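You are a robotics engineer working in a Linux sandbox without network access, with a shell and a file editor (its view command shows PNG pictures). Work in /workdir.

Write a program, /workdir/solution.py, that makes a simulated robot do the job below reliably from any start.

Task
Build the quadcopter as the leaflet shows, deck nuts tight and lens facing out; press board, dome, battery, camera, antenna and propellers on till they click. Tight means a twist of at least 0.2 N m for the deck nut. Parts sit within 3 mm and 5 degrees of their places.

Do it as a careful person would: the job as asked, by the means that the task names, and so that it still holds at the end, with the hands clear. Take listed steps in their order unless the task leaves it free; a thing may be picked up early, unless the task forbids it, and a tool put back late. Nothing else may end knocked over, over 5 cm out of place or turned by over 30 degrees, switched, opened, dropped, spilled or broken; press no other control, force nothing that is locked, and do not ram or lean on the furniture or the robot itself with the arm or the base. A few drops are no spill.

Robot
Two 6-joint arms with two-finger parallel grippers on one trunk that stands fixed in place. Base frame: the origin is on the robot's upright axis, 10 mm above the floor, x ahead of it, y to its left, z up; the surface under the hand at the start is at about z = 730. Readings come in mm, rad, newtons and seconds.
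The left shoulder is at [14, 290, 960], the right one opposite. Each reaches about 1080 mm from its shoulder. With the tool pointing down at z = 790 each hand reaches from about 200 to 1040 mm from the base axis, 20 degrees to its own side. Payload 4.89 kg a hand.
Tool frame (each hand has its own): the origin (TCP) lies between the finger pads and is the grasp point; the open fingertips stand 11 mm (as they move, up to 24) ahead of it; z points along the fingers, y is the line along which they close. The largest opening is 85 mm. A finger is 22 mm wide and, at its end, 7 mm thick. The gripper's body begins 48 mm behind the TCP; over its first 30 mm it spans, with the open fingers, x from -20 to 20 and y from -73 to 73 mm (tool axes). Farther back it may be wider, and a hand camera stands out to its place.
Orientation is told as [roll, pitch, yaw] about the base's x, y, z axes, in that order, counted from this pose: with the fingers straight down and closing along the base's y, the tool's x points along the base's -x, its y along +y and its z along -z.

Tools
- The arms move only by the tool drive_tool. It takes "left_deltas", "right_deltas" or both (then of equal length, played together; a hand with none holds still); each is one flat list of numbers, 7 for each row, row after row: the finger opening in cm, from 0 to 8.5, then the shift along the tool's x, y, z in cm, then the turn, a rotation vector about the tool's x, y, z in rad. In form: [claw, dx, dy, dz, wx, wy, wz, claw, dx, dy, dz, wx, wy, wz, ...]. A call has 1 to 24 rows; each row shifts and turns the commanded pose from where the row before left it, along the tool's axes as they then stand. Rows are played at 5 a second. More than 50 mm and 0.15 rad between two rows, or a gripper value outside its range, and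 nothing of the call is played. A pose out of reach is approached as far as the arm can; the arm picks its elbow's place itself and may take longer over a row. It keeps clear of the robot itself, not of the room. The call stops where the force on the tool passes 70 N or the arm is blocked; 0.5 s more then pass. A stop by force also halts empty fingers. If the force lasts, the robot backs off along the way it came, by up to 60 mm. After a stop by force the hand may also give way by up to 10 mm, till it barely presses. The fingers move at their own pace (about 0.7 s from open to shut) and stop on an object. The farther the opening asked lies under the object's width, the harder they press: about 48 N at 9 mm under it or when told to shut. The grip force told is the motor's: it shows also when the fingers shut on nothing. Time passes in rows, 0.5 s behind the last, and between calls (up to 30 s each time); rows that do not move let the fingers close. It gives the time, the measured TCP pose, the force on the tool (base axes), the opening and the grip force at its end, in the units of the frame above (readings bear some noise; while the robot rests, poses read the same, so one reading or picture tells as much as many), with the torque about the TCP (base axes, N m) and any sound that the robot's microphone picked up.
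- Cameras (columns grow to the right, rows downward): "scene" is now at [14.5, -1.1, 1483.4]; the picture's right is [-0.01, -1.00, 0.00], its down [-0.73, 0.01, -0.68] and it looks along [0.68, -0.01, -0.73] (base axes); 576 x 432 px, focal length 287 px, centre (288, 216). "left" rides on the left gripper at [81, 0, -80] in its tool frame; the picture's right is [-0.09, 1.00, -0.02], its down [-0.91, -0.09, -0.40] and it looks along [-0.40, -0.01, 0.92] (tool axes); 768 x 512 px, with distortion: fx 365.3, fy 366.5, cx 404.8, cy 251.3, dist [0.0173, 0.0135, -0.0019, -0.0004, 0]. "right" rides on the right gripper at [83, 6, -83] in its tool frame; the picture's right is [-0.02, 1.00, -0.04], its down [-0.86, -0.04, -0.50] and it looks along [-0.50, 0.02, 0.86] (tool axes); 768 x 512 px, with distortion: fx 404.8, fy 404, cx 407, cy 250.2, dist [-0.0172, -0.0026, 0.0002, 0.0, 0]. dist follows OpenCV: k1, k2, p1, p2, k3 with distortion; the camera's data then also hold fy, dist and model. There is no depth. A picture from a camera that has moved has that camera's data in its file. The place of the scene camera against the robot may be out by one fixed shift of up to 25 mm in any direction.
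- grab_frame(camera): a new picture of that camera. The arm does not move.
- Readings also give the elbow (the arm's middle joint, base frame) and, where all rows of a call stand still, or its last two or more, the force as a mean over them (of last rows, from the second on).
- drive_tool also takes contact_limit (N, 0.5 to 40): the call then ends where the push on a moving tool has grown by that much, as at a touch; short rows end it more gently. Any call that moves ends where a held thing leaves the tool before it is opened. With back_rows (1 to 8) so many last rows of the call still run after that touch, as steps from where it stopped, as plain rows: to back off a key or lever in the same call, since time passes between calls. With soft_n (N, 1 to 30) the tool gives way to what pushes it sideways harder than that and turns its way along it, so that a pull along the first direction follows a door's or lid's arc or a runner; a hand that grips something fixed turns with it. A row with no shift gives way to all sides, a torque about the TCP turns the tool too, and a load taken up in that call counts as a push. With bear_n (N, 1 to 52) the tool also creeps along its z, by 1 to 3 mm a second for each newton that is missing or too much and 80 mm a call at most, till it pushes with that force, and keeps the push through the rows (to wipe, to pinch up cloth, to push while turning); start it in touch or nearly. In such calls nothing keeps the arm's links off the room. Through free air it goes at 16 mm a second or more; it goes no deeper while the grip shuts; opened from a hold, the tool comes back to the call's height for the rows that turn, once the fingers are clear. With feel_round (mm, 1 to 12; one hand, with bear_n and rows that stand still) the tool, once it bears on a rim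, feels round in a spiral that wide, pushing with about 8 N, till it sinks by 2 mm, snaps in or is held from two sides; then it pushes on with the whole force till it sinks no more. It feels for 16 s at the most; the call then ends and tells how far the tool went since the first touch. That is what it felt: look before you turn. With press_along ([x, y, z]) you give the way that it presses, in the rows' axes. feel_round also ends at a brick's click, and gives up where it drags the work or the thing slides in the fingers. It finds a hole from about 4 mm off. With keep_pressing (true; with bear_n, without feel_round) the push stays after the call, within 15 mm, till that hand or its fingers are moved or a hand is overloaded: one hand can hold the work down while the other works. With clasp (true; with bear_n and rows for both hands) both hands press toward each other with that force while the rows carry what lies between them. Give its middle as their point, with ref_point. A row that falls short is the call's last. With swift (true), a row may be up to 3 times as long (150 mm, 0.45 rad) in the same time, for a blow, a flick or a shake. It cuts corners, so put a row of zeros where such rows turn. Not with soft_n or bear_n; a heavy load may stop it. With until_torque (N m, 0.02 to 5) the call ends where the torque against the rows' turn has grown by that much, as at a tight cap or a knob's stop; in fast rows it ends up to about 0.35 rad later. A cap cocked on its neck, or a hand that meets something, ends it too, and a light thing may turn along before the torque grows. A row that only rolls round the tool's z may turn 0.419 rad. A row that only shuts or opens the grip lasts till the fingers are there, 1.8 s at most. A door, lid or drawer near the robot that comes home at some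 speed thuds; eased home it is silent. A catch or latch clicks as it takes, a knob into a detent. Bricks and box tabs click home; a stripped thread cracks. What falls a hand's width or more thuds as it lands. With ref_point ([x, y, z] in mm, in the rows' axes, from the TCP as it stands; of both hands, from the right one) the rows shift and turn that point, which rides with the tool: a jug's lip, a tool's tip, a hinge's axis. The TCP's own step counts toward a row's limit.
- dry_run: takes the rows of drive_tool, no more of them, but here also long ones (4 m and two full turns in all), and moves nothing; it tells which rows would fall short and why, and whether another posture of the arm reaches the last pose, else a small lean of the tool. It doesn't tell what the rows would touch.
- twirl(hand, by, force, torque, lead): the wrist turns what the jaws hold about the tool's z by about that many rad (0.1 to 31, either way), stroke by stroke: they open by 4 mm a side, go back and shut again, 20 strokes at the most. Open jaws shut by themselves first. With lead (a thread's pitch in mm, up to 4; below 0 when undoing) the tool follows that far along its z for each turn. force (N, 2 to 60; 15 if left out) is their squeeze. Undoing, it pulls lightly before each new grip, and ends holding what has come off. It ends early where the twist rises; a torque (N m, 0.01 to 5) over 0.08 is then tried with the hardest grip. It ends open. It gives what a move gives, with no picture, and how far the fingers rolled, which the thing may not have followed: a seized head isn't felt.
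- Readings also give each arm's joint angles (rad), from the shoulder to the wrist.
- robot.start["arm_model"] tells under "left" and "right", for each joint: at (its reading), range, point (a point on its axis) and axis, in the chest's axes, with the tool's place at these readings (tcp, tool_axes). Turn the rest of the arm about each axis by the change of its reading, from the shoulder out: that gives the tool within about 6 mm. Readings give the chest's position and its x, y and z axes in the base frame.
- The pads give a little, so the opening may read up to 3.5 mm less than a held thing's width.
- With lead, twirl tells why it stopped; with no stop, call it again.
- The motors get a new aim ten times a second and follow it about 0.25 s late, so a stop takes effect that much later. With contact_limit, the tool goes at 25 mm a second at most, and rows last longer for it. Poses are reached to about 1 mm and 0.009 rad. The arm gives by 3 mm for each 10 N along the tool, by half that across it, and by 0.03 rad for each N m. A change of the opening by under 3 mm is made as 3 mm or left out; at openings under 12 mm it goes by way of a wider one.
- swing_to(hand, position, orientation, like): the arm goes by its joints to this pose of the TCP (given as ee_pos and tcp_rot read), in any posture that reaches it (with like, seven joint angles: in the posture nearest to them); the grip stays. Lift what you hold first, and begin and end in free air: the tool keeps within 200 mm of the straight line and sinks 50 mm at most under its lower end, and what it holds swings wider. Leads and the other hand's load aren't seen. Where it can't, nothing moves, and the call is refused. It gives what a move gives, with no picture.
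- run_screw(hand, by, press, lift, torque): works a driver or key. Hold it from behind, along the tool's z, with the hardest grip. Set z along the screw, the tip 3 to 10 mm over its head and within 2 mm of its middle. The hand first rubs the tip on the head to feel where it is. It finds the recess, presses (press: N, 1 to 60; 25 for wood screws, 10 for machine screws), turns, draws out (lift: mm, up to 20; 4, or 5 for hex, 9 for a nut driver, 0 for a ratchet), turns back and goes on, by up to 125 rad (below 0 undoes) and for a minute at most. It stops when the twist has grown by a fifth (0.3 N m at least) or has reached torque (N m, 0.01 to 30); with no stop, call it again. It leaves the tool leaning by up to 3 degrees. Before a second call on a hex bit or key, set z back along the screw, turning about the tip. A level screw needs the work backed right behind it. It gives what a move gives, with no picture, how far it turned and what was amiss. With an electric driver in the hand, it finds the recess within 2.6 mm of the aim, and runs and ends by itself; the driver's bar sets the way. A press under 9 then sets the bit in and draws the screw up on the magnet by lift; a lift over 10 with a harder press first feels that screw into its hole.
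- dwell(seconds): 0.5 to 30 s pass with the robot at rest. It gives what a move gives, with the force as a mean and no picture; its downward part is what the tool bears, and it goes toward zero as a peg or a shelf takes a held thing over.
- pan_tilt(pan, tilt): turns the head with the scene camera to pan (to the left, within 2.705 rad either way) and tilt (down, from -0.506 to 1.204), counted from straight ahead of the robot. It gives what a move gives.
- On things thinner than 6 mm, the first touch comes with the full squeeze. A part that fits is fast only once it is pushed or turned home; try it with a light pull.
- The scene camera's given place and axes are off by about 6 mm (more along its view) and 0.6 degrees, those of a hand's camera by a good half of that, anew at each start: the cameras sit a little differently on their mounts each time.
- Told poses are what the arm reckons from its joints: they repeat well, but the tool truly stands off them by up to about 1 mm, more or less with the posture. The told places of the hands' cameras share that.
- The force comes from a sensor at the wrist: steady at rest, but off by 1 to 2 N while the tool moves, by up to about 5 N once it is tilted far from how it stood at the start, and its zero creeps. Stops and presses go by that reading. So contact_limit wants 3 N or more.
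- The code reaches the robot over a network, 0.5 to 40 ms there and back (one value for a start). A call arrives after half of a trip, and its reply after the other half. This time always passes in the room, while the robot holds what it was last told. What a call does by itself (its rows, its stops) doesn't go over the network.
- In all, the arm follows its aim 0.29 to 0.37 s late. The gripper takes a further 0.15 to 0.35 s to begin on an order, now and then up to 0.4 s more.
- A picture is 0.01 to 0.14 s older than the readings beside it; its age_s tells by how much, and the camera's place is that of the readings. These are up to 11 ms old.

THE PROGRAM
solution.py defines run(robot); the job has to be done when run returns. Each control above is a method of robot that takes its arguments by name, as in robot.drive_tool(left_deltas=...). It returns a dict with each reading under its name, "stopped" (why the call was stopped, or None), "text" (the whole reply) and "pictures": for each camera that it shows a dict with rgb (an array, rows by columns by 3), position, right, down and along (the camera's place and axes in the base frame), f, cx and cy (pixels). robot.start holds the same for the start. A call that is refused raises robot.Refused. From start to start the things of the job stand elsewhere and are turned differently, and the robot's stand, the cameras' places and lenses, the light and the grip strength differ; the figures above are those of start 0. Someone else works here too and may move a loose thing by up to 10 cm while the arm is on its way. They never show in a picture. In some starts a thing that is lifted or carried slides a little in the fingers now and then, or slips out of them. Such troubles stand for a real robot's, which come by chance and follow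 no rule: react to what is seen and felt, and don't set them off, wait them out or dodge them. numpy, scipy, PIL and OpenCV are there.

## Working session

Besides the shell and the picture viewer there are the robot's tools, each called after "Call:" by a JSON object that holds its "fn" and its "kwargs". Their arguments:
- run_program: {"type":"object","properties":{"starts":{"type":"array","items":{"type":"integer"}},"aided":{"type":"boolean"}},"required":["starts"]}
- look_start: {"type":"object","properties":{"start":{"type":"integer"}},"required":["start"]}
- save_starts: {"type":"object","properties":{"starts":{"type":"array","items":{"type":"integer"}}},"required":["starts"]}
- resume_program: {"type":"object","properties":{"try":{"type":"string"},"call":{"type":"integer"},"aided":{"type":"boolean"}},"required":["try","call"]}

Start 0 reads:
clock: 0.0
left_ee_pos: [551.0, 104.2, 1042.3]
left_tcp_rot: [0.0, 0.0, 0.002]
left_ft_force: [0.0, 0.0, 0.0]
left_torque: [0.0, 0.0, 0.0]
left_grip_width: 85.1
left_grasp_force: 0.0
left_joint angles: [0.34, 0.206, 0.0, 1.6, 1.806, 1.571, 0.342]
left_elbow: [140.1, 384.1, 1375.8]
right_ee_pos: [562.4, -368.5, 976.8]
right_tcp_rot: [0.0, 0.0, 0.0]
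right_ft_force: [0.0, 0.0, 0.0]
right_torque: [0.0, 0.0, 0.0]
right_grip_width: 85.1
right_grasp_force: 0.1
right_joint angles: [-0.168, 0.073, 0.0, 1.932, 2.007, 1.571, -0.166]
right_elbow: [92.0, -418.2, 1384.0]
chest position: [-0.0, 0.0, 960.0]
chest axes: [[1.0, 0.0004, 0.0], [-0.0004, 1.0, 0.0], [0.0, 0.0, 1.0]]
head pan, tilt: [-0.01, 0.824]
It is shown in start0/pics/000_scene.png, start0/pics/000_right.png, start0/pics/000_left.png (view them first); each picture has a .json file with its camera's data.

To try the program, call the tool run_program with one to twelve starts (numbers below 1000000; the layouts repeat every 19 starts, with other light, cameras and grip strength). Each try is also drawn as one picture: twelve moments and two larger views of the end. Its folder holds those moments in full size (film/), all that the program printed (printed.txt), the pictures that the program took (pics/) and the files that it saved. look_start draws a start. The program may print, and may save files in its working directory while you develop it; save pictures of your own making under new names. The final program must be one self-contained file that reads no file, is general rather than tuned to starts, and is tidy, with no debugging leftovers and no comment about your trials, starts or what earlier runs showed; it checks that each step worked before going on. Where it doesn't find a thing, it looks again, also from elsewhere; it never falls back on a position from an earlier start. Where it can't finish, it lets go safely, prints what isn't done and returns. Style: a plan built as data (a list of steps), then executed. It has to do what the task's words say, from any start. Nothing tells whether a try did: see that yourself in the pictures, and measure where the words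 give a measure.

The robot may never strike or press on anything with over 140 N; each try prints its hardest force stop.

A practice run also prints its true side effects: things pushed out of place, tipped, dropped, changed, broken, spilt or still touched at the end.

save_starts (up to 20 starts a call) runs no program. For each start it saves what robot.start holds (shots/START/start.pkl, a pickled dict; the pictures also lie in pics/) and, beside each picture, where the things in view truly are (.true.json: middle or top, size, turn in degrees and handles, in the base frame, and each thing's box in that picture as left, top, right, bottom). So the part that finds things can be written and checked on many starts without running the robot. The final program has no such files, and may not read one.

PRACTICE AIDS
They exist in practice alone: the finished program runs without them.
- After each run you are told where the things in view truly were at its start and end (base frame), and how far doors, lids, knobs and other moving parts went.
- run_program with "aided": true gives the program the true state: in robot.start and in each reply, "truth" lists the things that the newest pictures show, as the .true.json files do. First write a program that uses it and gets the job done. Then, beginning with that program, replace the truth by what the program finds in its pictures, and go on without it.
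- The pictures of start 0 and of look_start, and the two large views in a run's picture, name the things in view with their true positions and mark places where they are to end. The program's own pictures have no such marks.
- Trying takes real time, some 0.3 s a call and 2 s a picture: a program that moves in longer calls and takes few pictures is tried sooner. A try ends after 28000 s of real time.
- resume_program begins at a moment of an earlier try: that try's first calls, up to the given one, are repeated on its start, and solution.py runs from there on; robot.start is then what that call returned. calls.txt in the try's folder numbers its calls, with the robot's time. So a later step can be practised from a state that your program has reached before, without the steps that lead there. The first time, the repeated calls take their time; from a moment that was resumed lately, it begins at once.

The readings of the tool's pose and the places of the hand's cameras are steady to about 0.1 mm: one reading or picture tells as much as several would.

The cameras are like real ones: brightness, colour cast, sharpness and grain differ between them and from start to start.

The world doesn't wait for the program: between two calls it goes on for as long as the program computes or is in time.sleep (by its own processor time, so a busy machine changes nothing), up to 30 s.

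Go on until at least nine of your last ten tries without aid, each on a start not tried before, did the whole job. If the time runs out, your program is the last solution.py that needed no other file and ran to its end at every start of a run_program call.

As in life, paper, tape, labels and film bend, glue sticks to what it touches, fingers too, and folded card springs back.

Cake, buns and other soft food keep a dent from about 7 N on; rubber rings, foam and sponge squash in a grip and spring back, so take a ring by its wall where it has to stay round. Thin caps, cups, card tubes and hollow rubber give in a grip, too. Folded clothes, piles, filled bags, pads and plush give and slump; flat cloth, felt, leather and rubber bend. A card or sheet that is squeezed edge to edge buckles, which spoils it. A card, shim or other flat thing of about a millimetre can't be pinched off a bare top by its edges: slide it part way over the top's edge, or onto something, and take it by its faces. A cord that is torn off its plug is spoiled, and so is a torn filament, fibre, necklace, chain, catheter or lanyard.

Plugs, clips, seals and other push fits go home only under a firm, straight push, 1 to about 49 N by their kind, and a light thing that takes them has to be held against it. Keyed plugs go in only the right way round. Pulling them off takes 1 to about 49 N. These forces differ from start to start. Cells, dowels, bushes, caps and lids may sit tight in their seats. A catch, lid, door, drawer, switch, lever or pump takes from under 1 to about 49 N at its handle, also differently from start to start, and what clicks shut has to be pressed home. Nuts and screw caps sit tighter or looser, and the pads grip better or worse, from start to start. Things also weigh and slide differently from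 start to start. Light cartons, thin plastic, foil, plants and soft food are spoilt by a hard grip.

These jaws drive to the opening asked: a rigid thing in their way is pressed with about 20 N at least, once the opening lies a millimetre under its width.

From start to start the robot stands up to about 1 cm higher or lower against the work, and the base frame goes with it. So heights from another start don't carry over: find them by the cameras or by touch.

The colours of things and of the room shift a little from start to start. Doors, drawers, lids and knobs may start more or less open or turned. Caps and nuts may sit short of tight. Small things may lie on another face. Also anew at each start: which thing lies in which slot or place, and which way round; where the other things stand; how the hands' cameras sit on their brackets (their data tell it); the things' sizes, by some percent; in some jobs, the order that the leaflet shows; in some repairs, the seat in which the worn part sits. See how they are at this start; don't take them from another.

```bash
cd /workdir; ls -laR . | head -50; cat start0/pics/*.json; nproc; free -g; python3 -c "import cv2, scipy, numpy; print(cv2.__version__, scipy.__version__, numpy.__version__)"; python3 --version; pip list 2>/dev/null
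```

```text
.:
total 16
drwxr-xr-x  4 agent agent 4096 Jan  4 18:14 .
drwxr-xr-x 22 root  root  4096 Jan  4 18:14 ..
drwxr-xr-x  2 agent agent 4096 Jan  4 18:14 pics
drwxr-xr-x  3 agent agent 4096 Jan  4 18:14 start0

./pics:
total 8
drwxr-xr-x 2 agent agent 4096 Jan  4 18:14 .
drwxr-xr-x 4 agent agent 4096 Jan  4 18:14 ..

./start0:
total 12
drwxr-xr-x 3 agent agent 4096 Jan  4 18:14 .
drwxr-xr-x 4 agent agent 4096 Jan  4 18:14 ..
drwxr-xr-x 2 agent agent 4096 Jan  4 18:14 pics

./start0/pics:
total 1380
drwxr-xr-x 2 agent agent   4096 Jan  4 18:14 .
drwxr-xr-x 3 agent agent   4096 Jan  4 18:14 ..
-rw-r--r-- 1 agent agent    273 Jan  1  1970 000_left.json
-rw-r--r-- 1 agent agent 475841 Jan  1  1970 000_left.png
-rw-r--r-- 1 agent agent    271 Jan  1  1970 000_right.json
-rw-r--r-- 1 agent agent 464832 Jan  1  1970 000_right.png
-rw-r--r-- 1 agent agent    195 Jan  1  1970 000_scene.json
-rw-r--r-- 1 agent agent 443435 Jan  1  1970 000_scene.png
{"position": [469.2, 106.0, 1122.4], "right": [0.0873, 0.9959, 0.0222], "down": [0.914, -0.0889, 0.396], "along": [0.3963, -0.0143, -0.918], "f": 365.3, "cx": 404.8, "cy": 251.3, "fy": 366.5, "dist": [0.0173, 0.0135, -0.0019, -0.0004, 0], "model": "radial", "age_s": 0.049}{"position": [479.9, -363.4, 1059.5], "right": [0.0211, 0.999, 0.0388], "down": [0.8643, -0.0378, 0.5016], "along": [0.5025, 0.023, -0.8643], "f": 404.8, "cx": 407.0, "cy": 250.2, "fy": 404.0, "dist": [-0.0172, -0.0026, 0.0002, 0.0, 0], "model": "radial", "age_s": 0.028}{"position": [14.5, -1.1, 1483.4], "right": [-0.0107, -0.9999, 0.0], "down": [-0.7335, 0.0078, -0.6797], "along": [0.6796, -0.0073, -0.7335], "f": 286.6, "cx": 288.0, "cy": 216.0, "age_s": 0.029}2
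               total        used        free      shared  buff/cache   available
Mem:               3           0           3           0           0           3
Swap:              0           0           0
4.12.0 1.16.1 2.3.5
Python 3.13.15
```

View /workdir/start0/pics/000_scene.png

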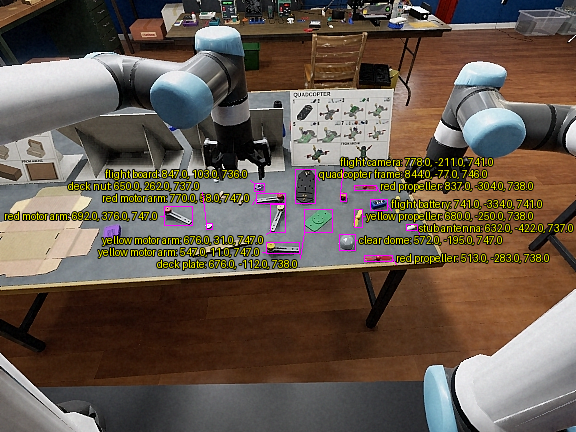

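View /workdir/start0/pics/000_right.png

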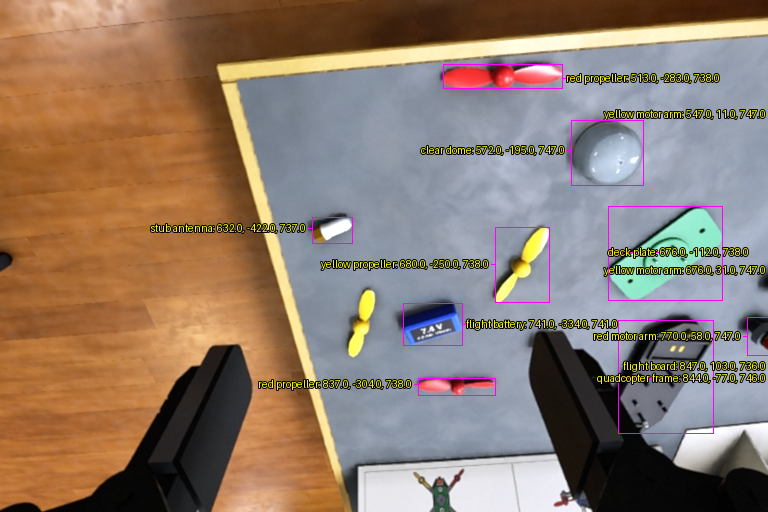

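View /workdir/start0/pics/000_left.png

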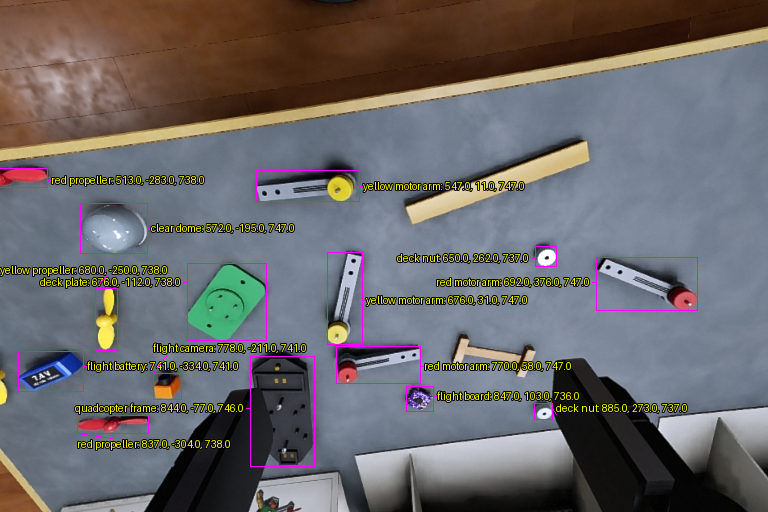

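Call:
{"fn": "save_starts", "kwargs": {"starts": [0,1,2,3,4,5,6,7,8,9,10,11,12,13,14,15,16,17,18,19]}}

```text
shots/0: start.pkl, pics/000_scene.true.json, pics/000_right.true.json, pics/000_left.true.json
shots/1: start.pkl, pics/000_scene.true.json, pics/000_right.true.json, pics/000_left.true.json
shots/2: start.pkl, pics/000_scene.true.json, pics/000_right.true.json, pics/000_left.true.json
shots/3: start.pkl, pics/000_scene.true.json, pics/000_right.true.json, pics/000_left.true.json
shots/4: start.pkl, pics/000_scene.true.json, pics/000_right.true.json, pics/000_left.true.json
shots/5: start.pkl, pics/000_scene.true.json, pics/000_right.true.json, pics/000_left.true.json
shots/6: start.pkl, pics/000_scene.true.json, pics/000_right.true.json, pics/000_left.true.json
shots/7: start.pkl, pics/000_scene.true.json, pics/000_right.true.json, pics/000_left.true.json
shots/8: start.pkl, pics/000_scene.true.json, pics/000_right.true.json, pics/000_left.true.json
shots/9: start.pkl, pics/000_scene.true.json, pics/000_right.true.json, pics/000_left.true.json
shots/10: start.pkl, pics/000_scene.true.json, pics/000_right.true.json, pics/000_left.true.json
shots/11: start.pkl, pics/000_scene.true.json, pics/000_right.true.json, pics/000_left.true.json
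shots/12: start.pkl, pics/000_scene.true.json, pics/000_right.true.json, pics/000_left.true.json
shots/13: start.pkl, pics/000_scene.true.json, pics/000_right.true.json, pics/000_left.true.json
shots/14: start.pkl, pics/000_scene.true.json, pics/000_right.true.json, pics/000_left.true.json
shots/15: start.pkl, pics/000_scene.true.json, pics/000_right.true.json, pics/000_left.true.json
shots/16: start.pkl, pics/000_scene.true.json, pics/000_right.true.json, pics/000_left.true.json
shots/17: start.pkl, pics/000_scene.true.json, pics/000_right.true.json, pics/000_left.true.json
shots/18: start.pkl, pics/000_scene.true.json, pics/000_right.true.json, pics/000_left.true.json
shots/19: start.pkl, pics/000_scene.true.json, pics/000_right.true.json, pics/000_left.true.json
```

Call:
{"fn": "look_start", "kwargs": {"start": 1}}

```text
clock: 0.0
left_ee_pos: [559.7, -24.3, 992.8]
left_tcp_rot: [0.0, 0.002, 0.002]
left_ft_force: [0.0, 0.0, 0.0]
left_torque: [0.0, 0.0, 0.0]
left_grip_width: 85.2
left_grasp_force: 0.1
left_joint angles: [0.525, 0.435, 0.0, 1.421, 1.855, 1.569, 0.525]
left_elbow: [210.9, 324.0, 1344.8]
right_ee_pos: [387.8, -533.6, 1042.5]
right_tcp_rot: [-0.002, -0.002, 0.002]
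right_ft_force: [0.0, 0.0, 0.0]
right_torque: [0.0, 0.0, 0.0]
right_grip_width: 85.2
right_grasp_force: 0.2
right_joint angles: [-0.73, -0.403, 0.0, 2.145, 1.744, 1.571, -0.731]
right_elbow: [-60.0, -303.0, 1351.0]
chest position: [0.0, 0.0, 959.9]
chest axes: [[1.0, 0.0001, 0.0], [-0.0001, 1.0, 0.0], [0.0, 0.0, 1.0]]
head pan, tilt: [-0.326, 0.848]
pictures: runs/002_start1/pics/000_scene.png, runs/002_start1/pics/000_right.png, runs/002_start1/pics/000_left.png
```

```bash
cd /workdir; cat shots/0/pics/000_left.true.json; echo; cat shots/0/pics/000_scene.true.json; echo; python3 -c "
import pickle
d=pickle.load(open('shots/0/start.pkl','rb'))
for k,v in d.items():
    if k!='pictures': print(k, v)
    else:
        for c,p in v.items():
            print(c,{a:(b if a!='rgb' else b.shape) for a,b in p.items()})
"; ls shots/0/pics
```

```text
{"time_s": 0.0, "things": [{"name": "quadcopter frame", "centre": [844.0, -77.0, 746.0], "size": [68.0, 182.0, 32.0], "yaw": 83.0, "tilt": 0, "foot_top_z": [730.0, 762.0], "box": [250, 356, 314, 466]}, {"name": "red motor arm", "centre": [692.0, 376.0, 747.0], "size": [105.0, 27.0, 45.0], "yaw": 64.0, "tilt": 9, "foot_top_z": [717.0, 777.0], "box": [596, 257, 697, 310]}, {"name": "yellow motor arm", "centre": [676.0, 31.0, 747.0], "size": [105.0, 27.0, 45.0], "yaw": -19.0, "tilt": 9, "foot_top_z": [717.0, 777.0], "box": [327, 252, 362, 344]}, {"name": "red motor arm", "centre": [770.0, 58.0, 747.0], "size": [105.0, 27.0, 45.0], "yaw": -91.0, "tilt": 9, "foot_top_z": [717.0, 777.0], "box": [336, 346, 420, 383]}, {"name": "yellow motor arm", "centre": [547.0, 11.0, 747.0], "size": [105.0, 27.0, 45.0], "yaw": 92.0, "tilt": 9, "foot_top_z": [717.0, 777.0], "box": [256, 170, 359, 201]}, {"name": "deck plate", "centre": [676.0, -112.0,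 738.0], "size": [55.0, 100.0, 15.0], "yaw": -135.0, "tilt": 0, "foot_top_z": [730.0, 745.0], "box": [187, 263, 266, 340]}, {"name": "deck nut", "centre": [885.0, 273.0, 737.0], "size": [20.0, 20.0, 14.0], "yaw": -125.0, "tilt": 0, "foot_top_z": [730.0, 744.0], "box": [534, 403, 552, 419]}, {"name": "deck nut", "centre": [650.0, 262.0, 737.0], "size": [20.0, 20.0, 14.0], "yaw": 72.0, "tilt": 0, "foot_top_z": [730.0, 744.0], "box": [535, 246, 556, 266]}, {"name": "flight board", "centre": [847.0, 103.0, 736.0], "size": [27.0, 27.0, 11.0], "yaw": -124.0, "tilt": 0, "foot_top_z": [730.0, 741.0], "box": [406, 386, 433, 411]}, {"name": "clear dome", "centre": [572.0, -195.0, 747.0], "size": [49.0, 49.0, 33.0], "yaw": -22.0, "tilt": 0, "foot_top_z": [730.0, 763.0], "box": [80, 203, 147, 253]}, {"name": "flight battery", "centre": [741.0, -334.0, 741.0], "size": [55.0, 23.0, 20.0], "yaw": 108.0, "tilt": 0, "foot_top_z": [730.0, 751.0], "box": [18, 351, 83, 391]}, {"name": "flight camera", "centre": [778.0, -211.0, 741.0], "size": [20.0, 28.0, 21.0], "yaw": -100.0, "tilt": 0, "foot_top_z": [730.0, 752.0], "box": [153, 373, 181, 399]}, {"name": "stub antenna", "centre": [632.0, -422.0, 737.0], "size": [15.0, 15.0, 33.0], "yaw": 111.0, "tilt": 94, "foot_top_z": [729.0, 745.0]}, {"name": "red propeller", "centre": [513.0, -283.0, 738.0], "size": [88.0, 16.0, 16.0], "yaw": -89.0, "tilt": 0, "foot_top_z": [730.0, 746.0], "box": [-4, 168, 47, 187]}, {"name": "yellow propeller", "centre": [680.0, -250.0, 738.0], "size": [88.0, 16.0, 16.0], "yaw": -25.0, "tilt": 0, "foot_top_z": [730.0, 746.0], "box": [95, 288, 117, 350]}, {"name": "red propeller", "centre": [837.0, -304.0, 738.0], "size": [88.0, 16.0, 16.0], "yaw": -93.0, "tilt": 0, "foot_top_z": [730.0, 746.0], "box": [77, 415, 148, 433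]}]}
{"time_s": 0.0, "things": [{"name": "quadcopter frame", "centre": [844.0, -77.0, 746.0], "size": [68.0, 182.0, 32.0], "yaw": 83.0, "tilt": 0, "foot_top_z": [730.0, 762.0], "box": [295, 169, 315, 203]}, {"name": "red motor arm", "centre": [692.0, 376.0, 747.0], "size": [105.0, 27.0, 45.0], "yaw": 64.0, "tilt": 9, "foot_top_z": [717.0, 777.0], "box": [164, 206, 192, 225]}, {"name": "yellow motor arm", "centre": [676.0, 31.0, 747.0], "size": [105.0, 27.0, 45.0], "yaw": -19.0, "tilt": 9, "foot_top_z": [717.0, 777.0], "box": [270, 204, 285, 232]}, {"name": "red motor arm", "centre": [770.0, 58.0, 747.0], "size": [105.0, 27.0, 45.0], "yaw": -91.0, "tilt": 9, "foot_top_z": [717.0, 777.0], "box": [256, 193, 285, 203]}, {"name": "yellow motor arm", "centre": [547.0, 11.0, 747.0], "size": [105.0, 27.0, 45.0], "yaw": 92.0, "tilt": 9, "foot_top_z": [717.0, 777.0], "box": [266, 242, 299, 253]}, {"name": "deck plate", "centre": [676.0, -112.0, 738.0], "size": [55.0, 100.0, 15.0], "yaw": -135.0, "tilt": 0, "foot_top_z": [730.0, 745.0], "box": [304, 209, 332, 232]}, {"name": "deck nut", "centre": [885.0, 273.0, 737.0], "size": [20.0, 20.0, 14.0], "yaw": -125.0, "tilt": 0, "foot_top_z": [730.0, 744.0]}, {"name": "deck nut", "centre": [650.0, 262.0, 737.0], "size": [20.0, 20.0, 14.0], "yaw": 72.0, "tilt": 0, "foot_top_z": [730.0, 744.0], "box": [206, 223, 212, 229]}, {"name": "flight board", "centre": [847.0, 103.0, 736.0], "size": [27.0, 27.0, 11.0], "yaw": -124.0, "tilt": 0, "foot_top_z": [730.0, 741.0], "box": [254, 183, 264, 191]}, {"name": "clear dome", "centre": [572.0, -195.0, 747.0], "size": [49.0, 49.0, 33.0], "yaw": -22.0, "tilt": 0, "foot_top_z": [730.0, 763.0], "box": [339, 234, 355, 250]}, {"name": "flight battery", "centre": [741.0, -334.0, 741.0], "size": [55.0, 23.0,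 20.0], "yaw": 108.0, "tilt": 0, "foot_top_z": [730.0, 751.0], "box": [370, 199, 387, 210]}, {"name": "flight camera", "centre": [778.0, -211.0, 741.0], "size": [20.0, 28.0, 21.0], "yaw": -100.0, "tilt": 0, "foot_top_z": [730.0, 752.0], "box": [340, 193, 346, 201]}, {"name": "stub antenna", "centre": [632.0, -422.0, 737.0], "size": [15.0, 15.0, 33.0], "yaw": 111.0, "tilt": 94, "foot_top_z": [729.0, 745.0], "box": [406, 224, 417, 230]}, {"name": "red propeller", "centre": [513.0, -283.0, 738.0], "size": [88.0, 16.0, 16.0], "yaw": -89.0, "tilt": 0, "foot_top_z": [730.0, 746.0], "box": [364, 255, 392, 261]}, {"name": "yellow propeller", "centre": [680.0, -250.0, 738.0], "size": [88.0, 16.0, 16.0], "yaw": -25.0, "tilt": 0, "foot_top_z": [730.0, 746.0], "box": [354, 209, 362, 227]}, {"name": "red propeller", "centre": [837.0, -304.0, 738.0], "size": [88.0, 16.0, 16.0], "yaw": -93.0, "tilt": 0, "foot_top_z": [730.0, 746.0], "box": [354, 185, 376, 190]}]}
stopped None
text clock: 0.0
left_ee_pos: [551.0, 104.2, 1042.3]
left_tcp_rot: [0.0, 0.0, 0.002]
left_ft_force: [0.0, 0.0, 0.0]
left_torque: [0.0, 0.0, 0.0]
left_grip_width: 85.1
left_grasp_force: 0.0
left_joint angles: [0.34, 0.206, 0.0, 1.6, 1.806, 1.571, 0.342]
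left_elbow: [140.1, 384.1, 1375.8]
right_ee_pos: [562.4, -368.5, 976.8]
right_tcp_rot: [0.0, 0.0, 0.0]
right_ft_force: [0.0, 0.0, 0.0]
right_torque: [0.0, 0.0, 0.0]
right_grip_width: 85.1
right_grasp_force: 0.1
right_joint angles: [-0.168, 0.073, 0.0, 1.932, 2.007, 1.571, -0.166]
right_elbow: [92.0, -418.2, 1384.0]
chest position: [-0.0, 0.0, 960.0]
chest axes: [[1.0, 0.0004, 0.0], [-0.0004, 1.0, 0.0], [0.0, 0.0, 1.0]]
head pan, tilt: [-0.01, 0.824]
clock 0.0
left_ee_pos [551.0, 104.2, 1042.3]
left_tcp_rot [0.0, 0.0, 0.002]
left_ft_force [0.0, 0.0, 0.0]
left_torque [0.0, 0.0, 0.0]
left_grip_width 85.1
left_grasp_force 0.0
left_joint angles [0.34, 0.206, 0.0, 1.6, 1.806, 1.571, 0.342]
left_elbow [140.1, 384.1, 1375.8]
right_ee_pos [562.4, -368.5, 976.8]
right_tcp_rot [0.0, 0.0, 0.0]
right_ft_force [0.0, 0.0, 0.0]
right_torque [0.0, 0.0, 0.0]
right_grip_width 85.1
right_grasp_force 0.1
right_joint angles [-0.168, 0.073, 0.0, 1.932, 2.007, 1.571, -0.166]
right_elbow [92.0, -418.2, 1384.0]
chest position [-0.0, 0.0, 960.0]
chest axes [[1.0, 0.0004, 0.0], [-0.0004, 1.0, 0.0], [0.0, 0.0, 1.0]]
head pan, tilt [-0.01, 0.824]
scene {'position': array([ 1.4500e+01, -1.1000e+00,  1.4834e+03]), 'right': array([-0.0107, -0.9999,  0.    ]), 'down': array([-0.7335,  0.0078, -0.6797]), 'along': array([ 0.6796, -0.0073, -0.7335]), 'f': 286.6, 'cx': 288.0, 'cy': 216.0, 'age_s': 0.029, 'rgb': (432, 576, 3)}
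right {'position': array([ 479.9, -363.4, 1059.5]), 'right': array([0.0211, 0.999 , 0.0388]), 'down': array([ 0.8643, -0.0378,  0.5016]), 'along': array([ 0.5025,  0.023 , -0.8643]), 'f': 404.8, 'cx': 407.0, 'cy': 250.2, 'fy': 404.0, 'dist': array([-0.0172, -0.0026,  0.0002,  0.    ,  0.    ]), 'model': 'radial', 'age_s': 0.028, 'rgb': (512, 768, 3)}
left {'position': array([ 469.2,  106. , 1122.4]), 'right': array([0.0873, 0.9959, 0.0222]), 'down': array([ 0.914 , -0.0889,  0.396 ]), 'along': array([ 0.3963, -0.0143, -0.918 ]), 'f': 365.3, 'cx': 404.8, 'cy': 251.3, 'fy': 366.5, 'dist': array([ 0.0173,  0.0135, -0.0019, -0.0004,  0.    ]), 'model': 'radial', 'age_s': 0.049, 'rgb': (512, 768, 3)}
arm_model {'left': {'at': [0.34051, 0.20665, 0.0, 1.59994, 1.80607, 1.57115, 0.34208], 'range': [[-2.96706, 2.96706], [-1.65806, 1.95477], [0.0, 0.0], [0.03491, 2.86234], [-1.15192, 4.76475], [-2.96706, 2.96706], [-3.05433, 3.05433]], 'point': [[60.0, 420.0, 0.0], [13.9, 289.9, 0.0], [13.9, 289.9, 0.0], [139.9, 384.3, 416.0], [499.1, 257.0, 324.4], [456.7, 137.3, 324.4], [550.9, 103.9, 224.3]], 'axis': [[0.0, 0.0, -1.0], [0.334, 0.9426, 0.0], [0.0, 0.0, 0.0], [0.334, 0.9426, 0.0], [-0.334, -0.9426, 0.0], [0.9426, -0.334, -0.0006], [0.0005, -0.0005, 1.0]], 'slides': [False, False, False, False, False, False, False], 'tcp': [550.9, 104.0, 82.3], 'tool_axes': [[-1.0, -0.0016, 0.0005], [-0.0016, 1.0, 0.0005], [-0.0005, 0.0005, -1.0]]}, 'right': {'at': [-0.16668, 0.07365, 0.0, 1.93243, 2.00626, 1.57097, -0.16668], 'range': [[-2.96706, 2.96706], [-1.65806, 1.95477], [0.0, 0.0], [0.03491, 2.86234], [-1.15192, 4.76475], [-2.96706, 2.96706], [-3.05433, 3.05433]], 'point': [[60.0, -420.0, 0.0], [82.9, -283.9, 0.0], [82.9, -283.9, 0.0], [92.0, -418.3, 423.8], [442.5, -477.3, 258.6], [463.6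, -352.0, 258.6], [562.2, -368.6, 158.6]], 'axis': [[0.0, 0.0, 1.0], [0.1659, 0.9861, 0.0], [0.0, 0.0, 0.0], [0.1659, 0.9861, 0.0], [-0.1659, -0.9861, 0.0], [-0.9861, 0.1659, -0.0003], [0.0002, -0.0003, -1.0]], 'slides': [False, False, False, False, False, False, False], 'tcp': [562.2, -368.7, 16.5], 'tool_axes': [[-1.0, 0.0, -0.0002], [0.0, 1.0, -0.0003], [0.0002, -0.0003, -1.0]]}}
000_left.json
000_left.png
000_left.true.json
000_right.json
000_right.png
000_right.true.json
000_scene.json
000_scene.png
000_scene.true.json
```

View /workdir/runs/002_start1/pics/000_scene.png

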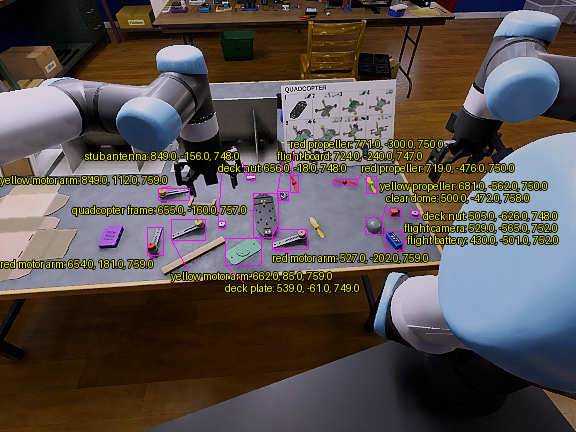

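```bash
cd /workdir; mkdir -p dev v; cat > dev/tab.py <<'E'
import json,glob
for s in range(20):
    T={}
    for c in ['scene','left','right']:
        for t in json.load(open(f'shots/{s}/pics/000_{c}.true.json'))['things']:
            T[(t['name'],tuple(t['centre']))]=t
    print('start',s,len(T))
    for k in sorted(T):
        t=T[k]
        print('  ',t['name'][:18].ljust(18),[int(x) for x in t['centre']],[int(x) for x in t['size']],int(t['yaw']),t['tilt'],[int(x) for x in t['foot_top_z']], {a:b for a,b in t.items() if a not in('name','centre','size','yaw','tilt','foot_top_z','box')} or '')
E
python3 dev/tab.py > dev/tab.txt; head -55 dev/tab.txt; for n in "quadcopter" "stub" "flight cam" "flight batt" "flight board" "deck plate" "dome"; do grep "$n" dev/tab.txt; done
```

```text
start 0 16
   clear dome         [572, -195, 747] [49, 49, 33] -22 0 [730, 763] 
   deck nut           [650, 262, 737] [20, 20, 14] 72 0 [730, 744] 
   deck nut           [885, 273, 737] [20, 20, 14] -125 0 [730, 744] 
   deck plate         [676, -112, 738] [55, 100, 15] -135 0 [730, 745] 
   flight battery     [741, -334, 741] [55, 23, 20] 108 0 [730, 751] 
   flight board       [847, 103, 736] [27, 27, 11] -124 0 [730, 741] 
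   flight camera      [778, -211, 741] [20, 28, 21] -100 0 [730, 752] 
   quadcopter frame   [844, -77, 746] [68, 182, 32] 83 0 [730, 762] 
   red motor arm      [692, 376, 747] [105, 27, 45] 64 9 [717, 777] 
   red motor arm      [770, 58, 747] [105, 27, 45] -91 9 [717, 777] 
   red propeller      [513, -283, 738] [88, 16, 16] -89 0 [730, 746] 
   red propeller      [837, -304, 738] [88, 16, 16] -93 0 [730, 746] 
   stub antenna       [632, -422, 737] [15, 15, 33] 111 94 [729, 745] 
   yellow motor arm   [547, 11, 747] [105, 27, 45] 92 9 [717, 777] 
   yellow motor arm   [676, 31, 747] [105, 27, 45] -19 9 [717, 777] 
   yellow propeller   [680, -250, 738] [88, 16, 16] -25 0 [730, 746] 
start 1 16
   clear dome         [500, -472, 758] [50, 50, 34] -176 0 [741, 775] 
   deck nut           [505, -626, 748] [20, 20, 14] -174 0 [741, 755] 
   deck nut           [656, -18, 748] [20, 20, 14] -118 0 [741, 755] 
   deck plate         [539, -61, 749] [55, 101, 15] -160 0 [741, 756] 
   flight battery     [430, -501, 752] [55, 24, 21] 5 0 [741, 762] 
   flight board       [724, -240, 747] [28, 28, 11] 24 0 [741, 752] 
   flight camera      [529, -565, 752] [20, 29, 22] -14 0 [741, 763] 
   quadcopter frame   [655, -160, 757] [69, 184, 32] -99 0 [741, 773] 
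   red motor arm      [527, -202, 759] [107, 28, 45] -91 9 [728, 789] 
   red motor arm      [654, 181, 759] [107, 28, 45] 169 9 [728, 789] 
   red propeller      [719, -476, 750] [89, 16, 16] -123 0 [741, 758] 
   red propeller      [771, -300, 750] [89, 16, 16] -5 0 [741, 758] 
   stub antenna       [849, -156, 748] [15, 15, 34] 77 94 [740, 757] 
   yellow motor arm   [662, 85, 759] [107, 28, 45] -85 9 [728, 789] 
   yellow motor arm   [849, 112, 759] [107, 28, 45] 97 9 [728, 789] 
   yellow propeller   [681, -562, 750] [89, 16, 16] -7 0 [741, 758] 
start 2 16
   clear dome         [804, -70, 747] [47, 47, 32] 168 0 [731, 762] 
   deck nut           [502, -260, 737] [19, 19, 13] 35 0 [731, 744] 
   deck nut           [802, 151, 737] [19, 19, 13] -155 0 [731, 744] 
   deck plate         [732, 36, 745] [52, 95, 14] -121 14 [730, 761] 
   flight battery     [491, -190, 740] [52, 22, 20] 63 0 [731, 750] 
   flight board       [734, 19, 736] [26, 26, 10] 162 0 [731, 741] 
   flight camera      [485, -101, 741] [19, 27, 21] -102 0 [731, 751] 
   quadcopter frame   [619, -103, 746] [66, 174, 30] -76 0 [731, 761] 
   red motor arm      [504, 44, 747] [101, 26, 43] -91 9 [718, 776] 
   red motor arm      [553, 371, 747] [101, 26, 43] 15 9 [718, 776] 
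   red propeller      [607, -437, 738] [84, 15, 15] -9 0 [731, 746] 
   red propeller      [735, -298, 738] [84, 15, 15] -163 0 [731, 746] 
   stub antenna       [658, 286, 737] [14, 14, 32] 54 94 [729, 745] 
   yellow motor arm   [633, 98, 747] [101, 26, 43] -80 9 [718, 776] 
   yellow motor arm   [751, 263, 747] [101, 26, 43] 10 9 [718, 776] 
   yellow propeller   [609, -341, 738] [84, 15, 15] 40 0 [731, 746] 
start 3 16
   clear dome         [521, -338, 749] [47, 47, 32] 81 0 [733, 765] 
   deck nut           [621, -40, 740] [19, 19, 13] 60 0 [733, 746] 
   deck nut           [640, -234, 740] [19, 19, 13] -94 0 [733, 746] 
   quadcopter frame   [844, -77, 746] [68, 182, 32] 83 0 [730, 762] 
   quadcopter frame   [655, -160, 757] [69, 184, 32] -99 0 [741, 773] 
   quadcopter frame   [619, -103, 746] [66, 174, 30] -76 0 [731, 761] 
   quadcopter frame   [578, 87, 749] [65, 174, 30] 84 0 [733, 764] 
   quadcopter frame   [668, 18, 754] [65, 174, 30] -103 0 [739, 769] 
   quadcopter frame   [556, 79, 749] [65, 173, 30] -101 0 [734, 764] 
   quadcopter frame   [578, 62, 753] [67, 177, 31] 85 0 [737, 768] 
   quadcopter frame   [606, -12, 762] [67, 177, 31] -69 0 [746, 777] 
   quadcopter frame   [577, 31, 758] [67, 178, 31] -91 0 [742, 773] 
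   quadcopter frame   [640, 156, 750] [67, 179, 31] -86 0 [735, 766] 
   quadcopter frame   [570, -70, 759] [68, 181, 32] 129 0 [743, 775] 
   quadcopter frame   [776, -96, 747] [68, 180, 31] -11 0 [731, 763] 
   quadcopter frame   [566, -217, 756] [69, 182, 32] 123 0 [740, 772] 
   quadcopter frame   [466, 20, 746] [66, 175, 30] -3 0 [731, 761] 
   quadcopter frame   [639, 107, 760] [69, 184, 32] -92 0 [744, 776] 
   quadcopter frame   [651, -75, 753] [70, 185, 32] 96 0 [737, 769] 
   quadcopter frame   [480, -20, 747] [65, 172, 30] 163 0 [732, 762] 
   quadcopter frame   [554, 67, 762] [66, 176, 31] -51 0 [746, 777] 
   quadcopter frame   [609, 65, 756] [65, 173, 30] -72 0 [741, 771] 
   quadcopter frame   [844, -77, 746] [68, 182, 32] 83 0 [730, 762] 
   stub antenna       [632, -422, 737] [15, 15, 33] 111 94 [729, 745] 
   stub antenna       [849, -156, 748] [15, 15, 34] 77 94 [740, 757] 
   stub antenna       [658, 286, 737] [14, 14, 32] 54 94 [729, 745] 
   stub antenna       [472, 66, 740] [14, 14, 32] 121 94 [732, 748] 
   stub antenna       [560, 152, 745] [14, 14, 32] 118 94 [737, 753] 
   stub antenna       [420, -72, 741] [14, 14, 32] 96 94 [733, 749] 
   stub antenna       [486, 480, 744] [14, 14, 32] 106 94 [736, 752] 
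   stub antenna       [590, 363, 753] [14, 14, 32] 111 94 [745, 761] 
   stub antenna       [461, -249, 749] [14, 14, 33] 176 94 [741, 757] 
   stub antenna       [623, 246, 741] [14, 14, 33] -19 94 [733, 750] 
   stub antenna       [373, -378, 750] [15, 15, 33] 3 94 [742, 758] 
   stub antenna       [604, -478, 738] [15, 15, 33] 12 94 [730, 746] 
   stub antenna       [616, -293, 747] [15, 15, 33] 2 94 [738, 755] 
   stub antenna       [738, -110, 737] [14, 14, 32] 142 94 [729, 745] 
   stub antenna       [721, -141, 751] [15, 15, 34] -1 94 [742, 759] 
   stub antenna       [473, -159, 744] [15, 15, 34] -15 94 [735, 752] 
   stub antenna       [674, -447, 739] [14, 14, 32] 84 94 [731, 747] 
   stub antenna       [617, -251, 753] [14, 14, 32] 88 94 [745, 761] 
   stub antenna       [640, -13, 748] [14, 14, 32] -154 94 [740, 756] 
   stub antenna       [632, -422, 737] [15, 15, 33] 111 94 [729, 745] 
   flight camera      [778, -211, 741] [20, 28, 21] -100 0 [730, 752] 
   flight camera      [529, -565, 752] [20, 29, 22] -14 0 [741, 763] 
   flight camera      [485, -101, 741] [19, 27, 21] -102 0 [731, 751] 
   flight camera      [526, -74, 744] [19, 27, 21] 30 0 [733, 754] 
   flight camera      [748, -140, 749] [19, 27, 21] 147 0 [739, 759] 
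   flight camera      [575, 240, 744] [19, 27, 21] -11 0 [734, 755] 
   flight camera      [718, -26, 748] [19, 28, 21] -117 0 [737, 758] 
   flight camera      [709, -253, 757] [19, 28, 21] -75 0 [746, 767] 
   flight camera      [545, -105, 753] [19, 28, 21] 153 0 [742, 763] 
   flight camera      [590, -120, 745] [19, 28, 21] 66 0 [735, 756] 
   flight camera      [573, -297, 754] [19, 28, 21] 128 0 [743, 765] 
   flight camera      [654, -540, 742] [19, 28, 21] -91 0 [731, 753] 
   flight camera      [659, 256, 751] [20, 28, 22] -88 0 [740, 761] 
   flight camera      [794, 6, 741] [19, 27, 21] 103 0 [731, 751] 
   flight camera      [810, -105, 755] [20, 29, 22] 108 0 [744, 766] 
   flight camera      [592, -274, 748] [20, 29, 22] -179 0 [737, 759] 
   flight camera      [501, -442, 742] [19, 27, 20] -173 0 [732, 753] 
   flight camera      [523, 166, 757] [19, 27, 21] 28 0 [746, 767] 
   flight camera      [602, 201, 751] [19, 27, 21] -163 0 [741, 762] 
   flight camera      [778, -211, 741] [20, 28, 21] -100 0 [730, 752] 
   flight battery     [741, -334, 741] [55, 23, 20] 108 0 [730, 751] 
   flight battery     [430, -501, 752] [55, 24, 21] 5 0 [741, 762] 
   flight battery     [491, -190, 740] [52, 22, 20] 63 0 [731, 750] 
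   flight battery     [721, -290, 743] [52, 22, 20] -18 0 [733, 753] 
   flight battery     [807, -388, 749] [52, 22, 20] -98 0 [739, 759] 
   flight battery     [744, 120, 744] [52, 22, 20] 152 0 [734, 754] 
   flight battery     [729, 52, 747] [53, 23, 20] -94 0 [737, 757] 
   flight battery     [764, -146, 756] [53, 23, 20] -36 0 [746, 766] 
   flight battery     [522, -330, 752] [54, 23, 20] -61 0 [742, 763] 
   flight battery     [527, -92, 745] [54, 23, 20] 26 0 [735, 755] 
   flight battery     [641, -221, 753] [54, 23, 20] 69 0 [743, 764] 
   flight battery     [823, 166, 741] [54, 23, 20] 81 0 [731, 752] 
   flight battery     [709, -144, 750] [55, 24, 21] 68 0 [740, 760] 
   flight battery     [706, -3, 741] [53, 23, 20] 67 0 [731, 750] 
   flight battery     [847, 15, 754] [55, 24, 21] -94 0 [744, 765] 
   flight battery     [466, -321, 747] [56, 24, 21] 14 0 [737, 758] 
   flight battery     [553, -440, 742] [52, 22, 19] 5 0 [732, 752] 
   flight battery     [446, 17, 756] [53, 23, 20] -80 0 [746, 766] 
   flight battery     [834, -276, 751] [52, 22, 20] 104 0 [741, 761] 
   flight battery     [741, -334, 741] [55, 23, 20] 108 0 [730, 751] 
   flight board       [847, 103, 736] [27, 27, 11] -124 0 [730, 741] 
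   flight board       [724, -240, 747] [28, 28, 11] 24 0 [741, 752] 
   flight board       [734, 19, 736] [26, 26, 10] 162 0 [731, 741] 
   flight board       [821, 143, 739] [26, 26, 10] 128 0 [733, 744] 
   flight board       [757, 100, 744] [26, 26, 10] 92 0 [739, 749] 
   flight board       [732, -134, 739] [26, 26, 10] 50 0 [734, 744] 
   flight board       [740, 336, 742] [27, 27, 10] -66 0 [737, 748] 
   flight board       [508, -246, 752] [27, 27, 10] 58 0 [746, 757] 
   flight board       [583, 164, 748] [27, 27, 11] 34 0 [742, 753] 
   flight board       [798, 191, 740] [27, 27, 11] -33 0 [735, 745] 
   flight board       [526, -255, 749] [27, 27, 11] -68 0 [743, 754] 
   flight board       [553, -197, 737] [27, 27, 11] 77 0 [731, 742] 
   flight board       [541, -326, 745] [27, 27, 11] 127 0 [740, 751] 
   flight board       [563, 156, 736] [26, 26, 10] 17 0 [731, 741] 
   flight board       [788, 90, 749] [28, 28, 11] -41 0 [744, 755] 
   flight board       [757, 326, 742] [28, 28, 11] 162 0 [737, 748] 
   flight board       [610, 249, 737] [26, 26, 10] 178 0 [732, 742] 
   flight board       [609, 504, 751] [26, 26, 10] -130 0 [746, 757] 
   flight board       [776, 46, 746] [26, 26, 10] -8 0 [741, 751] 
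   flight board       [847, 103, 736] [27, 27, 11] -124 0 [730, 741] 
   deck plate         [676, -112, 738] [55, 100, 15] -135 0 [730, 745] 
   deck plate         [539, -61, 749] [55, 101, 15] -160 0 [741, 756] 
   deck plate         [732, 36, 745] [52, 95, 14] -121 14 [730, 761] 
   deck plate         [457, 159, 740] [52, 95, 14] -179 0 [733, 747] 
   deck plate         [824, 315, 746] [52, 95, 14] -67 0 [739, 753] 
   deck plate         [729, 247, 741] [52, 95, 14] 159 0 [734, 748] 
   deck plate         [759, 220, 744] [53, 97, 14] -83 0 [737, 751] 
   deck plate         [533, 220, 754] [53, 97, 14] -1 0 [746, 761] 
   deck plate         [549, 321, 750] [54, 98, 14] -43 0 [742, 757] 
   deck plate         [734, 421, 742] [54, 98, 14] 179 0 [735, 749] 
   deck plate         [668, 189, 750] [54, 99, 15] 173 0 [743, 758] 
   deck plate         [789, -243, 739] [54, 99, 15] 85 0 [731, 746] 
   deck plate         [655, 468, 747] [55, 100, 15] -124 0 [740, 755] 
   deck plate         [737, 364, 738] [53, 96, 14] 5 0 [731, 745] 
   deck plate         [482, 261, 759] [55, 101, 15] 138 9 [743, 775] 
   deck plate         [797, 140, 755] [56, 102, 15] -177 13 [736, 774] 
   deck plate         [739, -251, 739] [52, 95, 14] 38 0 [732, 746] 
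   deck plate         [620, 198, 753] [53, 96, 14] -86 0 [746, 760] 
   deck plate         [864, 133, 748] [52, 95, 14] -6 0 [741, 755] 
   deck plate         [676, -112, 738] [55, 100, 15] -135 0 [730, 745] 
   clear dome         [572, -195, 747] [49, 49, 33] -22 0 [730, 763] 
   clear dome         [500, -472, 758] [50, 50, 34] -176 0 [741, 775] 
   clear dome         [804, -70, 747] [47, 47, 32] 168 0 [731, 762] 
   clear dome         [521, -338, 749] [47, 47, 32] 81 0 [733, 765] 
   clear dome         [879, -63, 755] [47, 47, 32] -167 0 [739, 771] 
   clear dome         [476, -306, 750] [47, 47, 32] 12 0 [734, 766] 
   clear dome         [601, -288, 753] [48, 48, 32] -86 0 [737, 770] 
   clear dome         [818, -73, 763] [48, 48, 32] -162 0 [746, 779] 
   clear dome         [762, -245, 759] [48, 48, 33] -4 0 [742, 775] 
   clear dome         [789, -88, 751] [49, 49, 33] 144 0 [735, 767] 
   clear dome         [656, -339, 760] [49, 49, 33] -18 0 [743, 776] 
   clear dome         [629, -227, 748] [49, 49, 33] -70 0 [731, 764] 
   clear dome         [598, -78, 757] [49, 49, 33] -161 0 [740, 773] 
   clear dome         [671, -150, 747] [47, 47, 32] -158 0 [731, 763] 
   clear dome         [600, -97, 761] [50, 50, 34] 133 0 [744, 777] 
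   clear dome         [558, -157, 754] [50, 50, 34] 50 0 [737, 771] 
   clear dome         [407, -252, 748] [47, 47, 32] 125 0 [732, 764] 
   clear dome         [702, -247, 762] [48, 48, 32] 2 0 [746, 778] 
   clear dome         [589, -305, 757] [47, 47, 32] -162 0 [741, 773] 
   clear dome         [572, -195, 747] [49, 49, 33] -22 0 [730, 763] 
```

```bash
cd /workdir; python3 -c "
from PIL import Image
W=Image.new('RGB',(576*3,250*6))
for i,s in enumerate(range(1,19)):
    im=Image.open(f'shots/{s}/pics/000_scene.png').crop((0,70,576,320))
    W.paste(im,((i%3)*576,(i//3)*250))
W.save('v/all.png')
"
```

```text
(no output)
```

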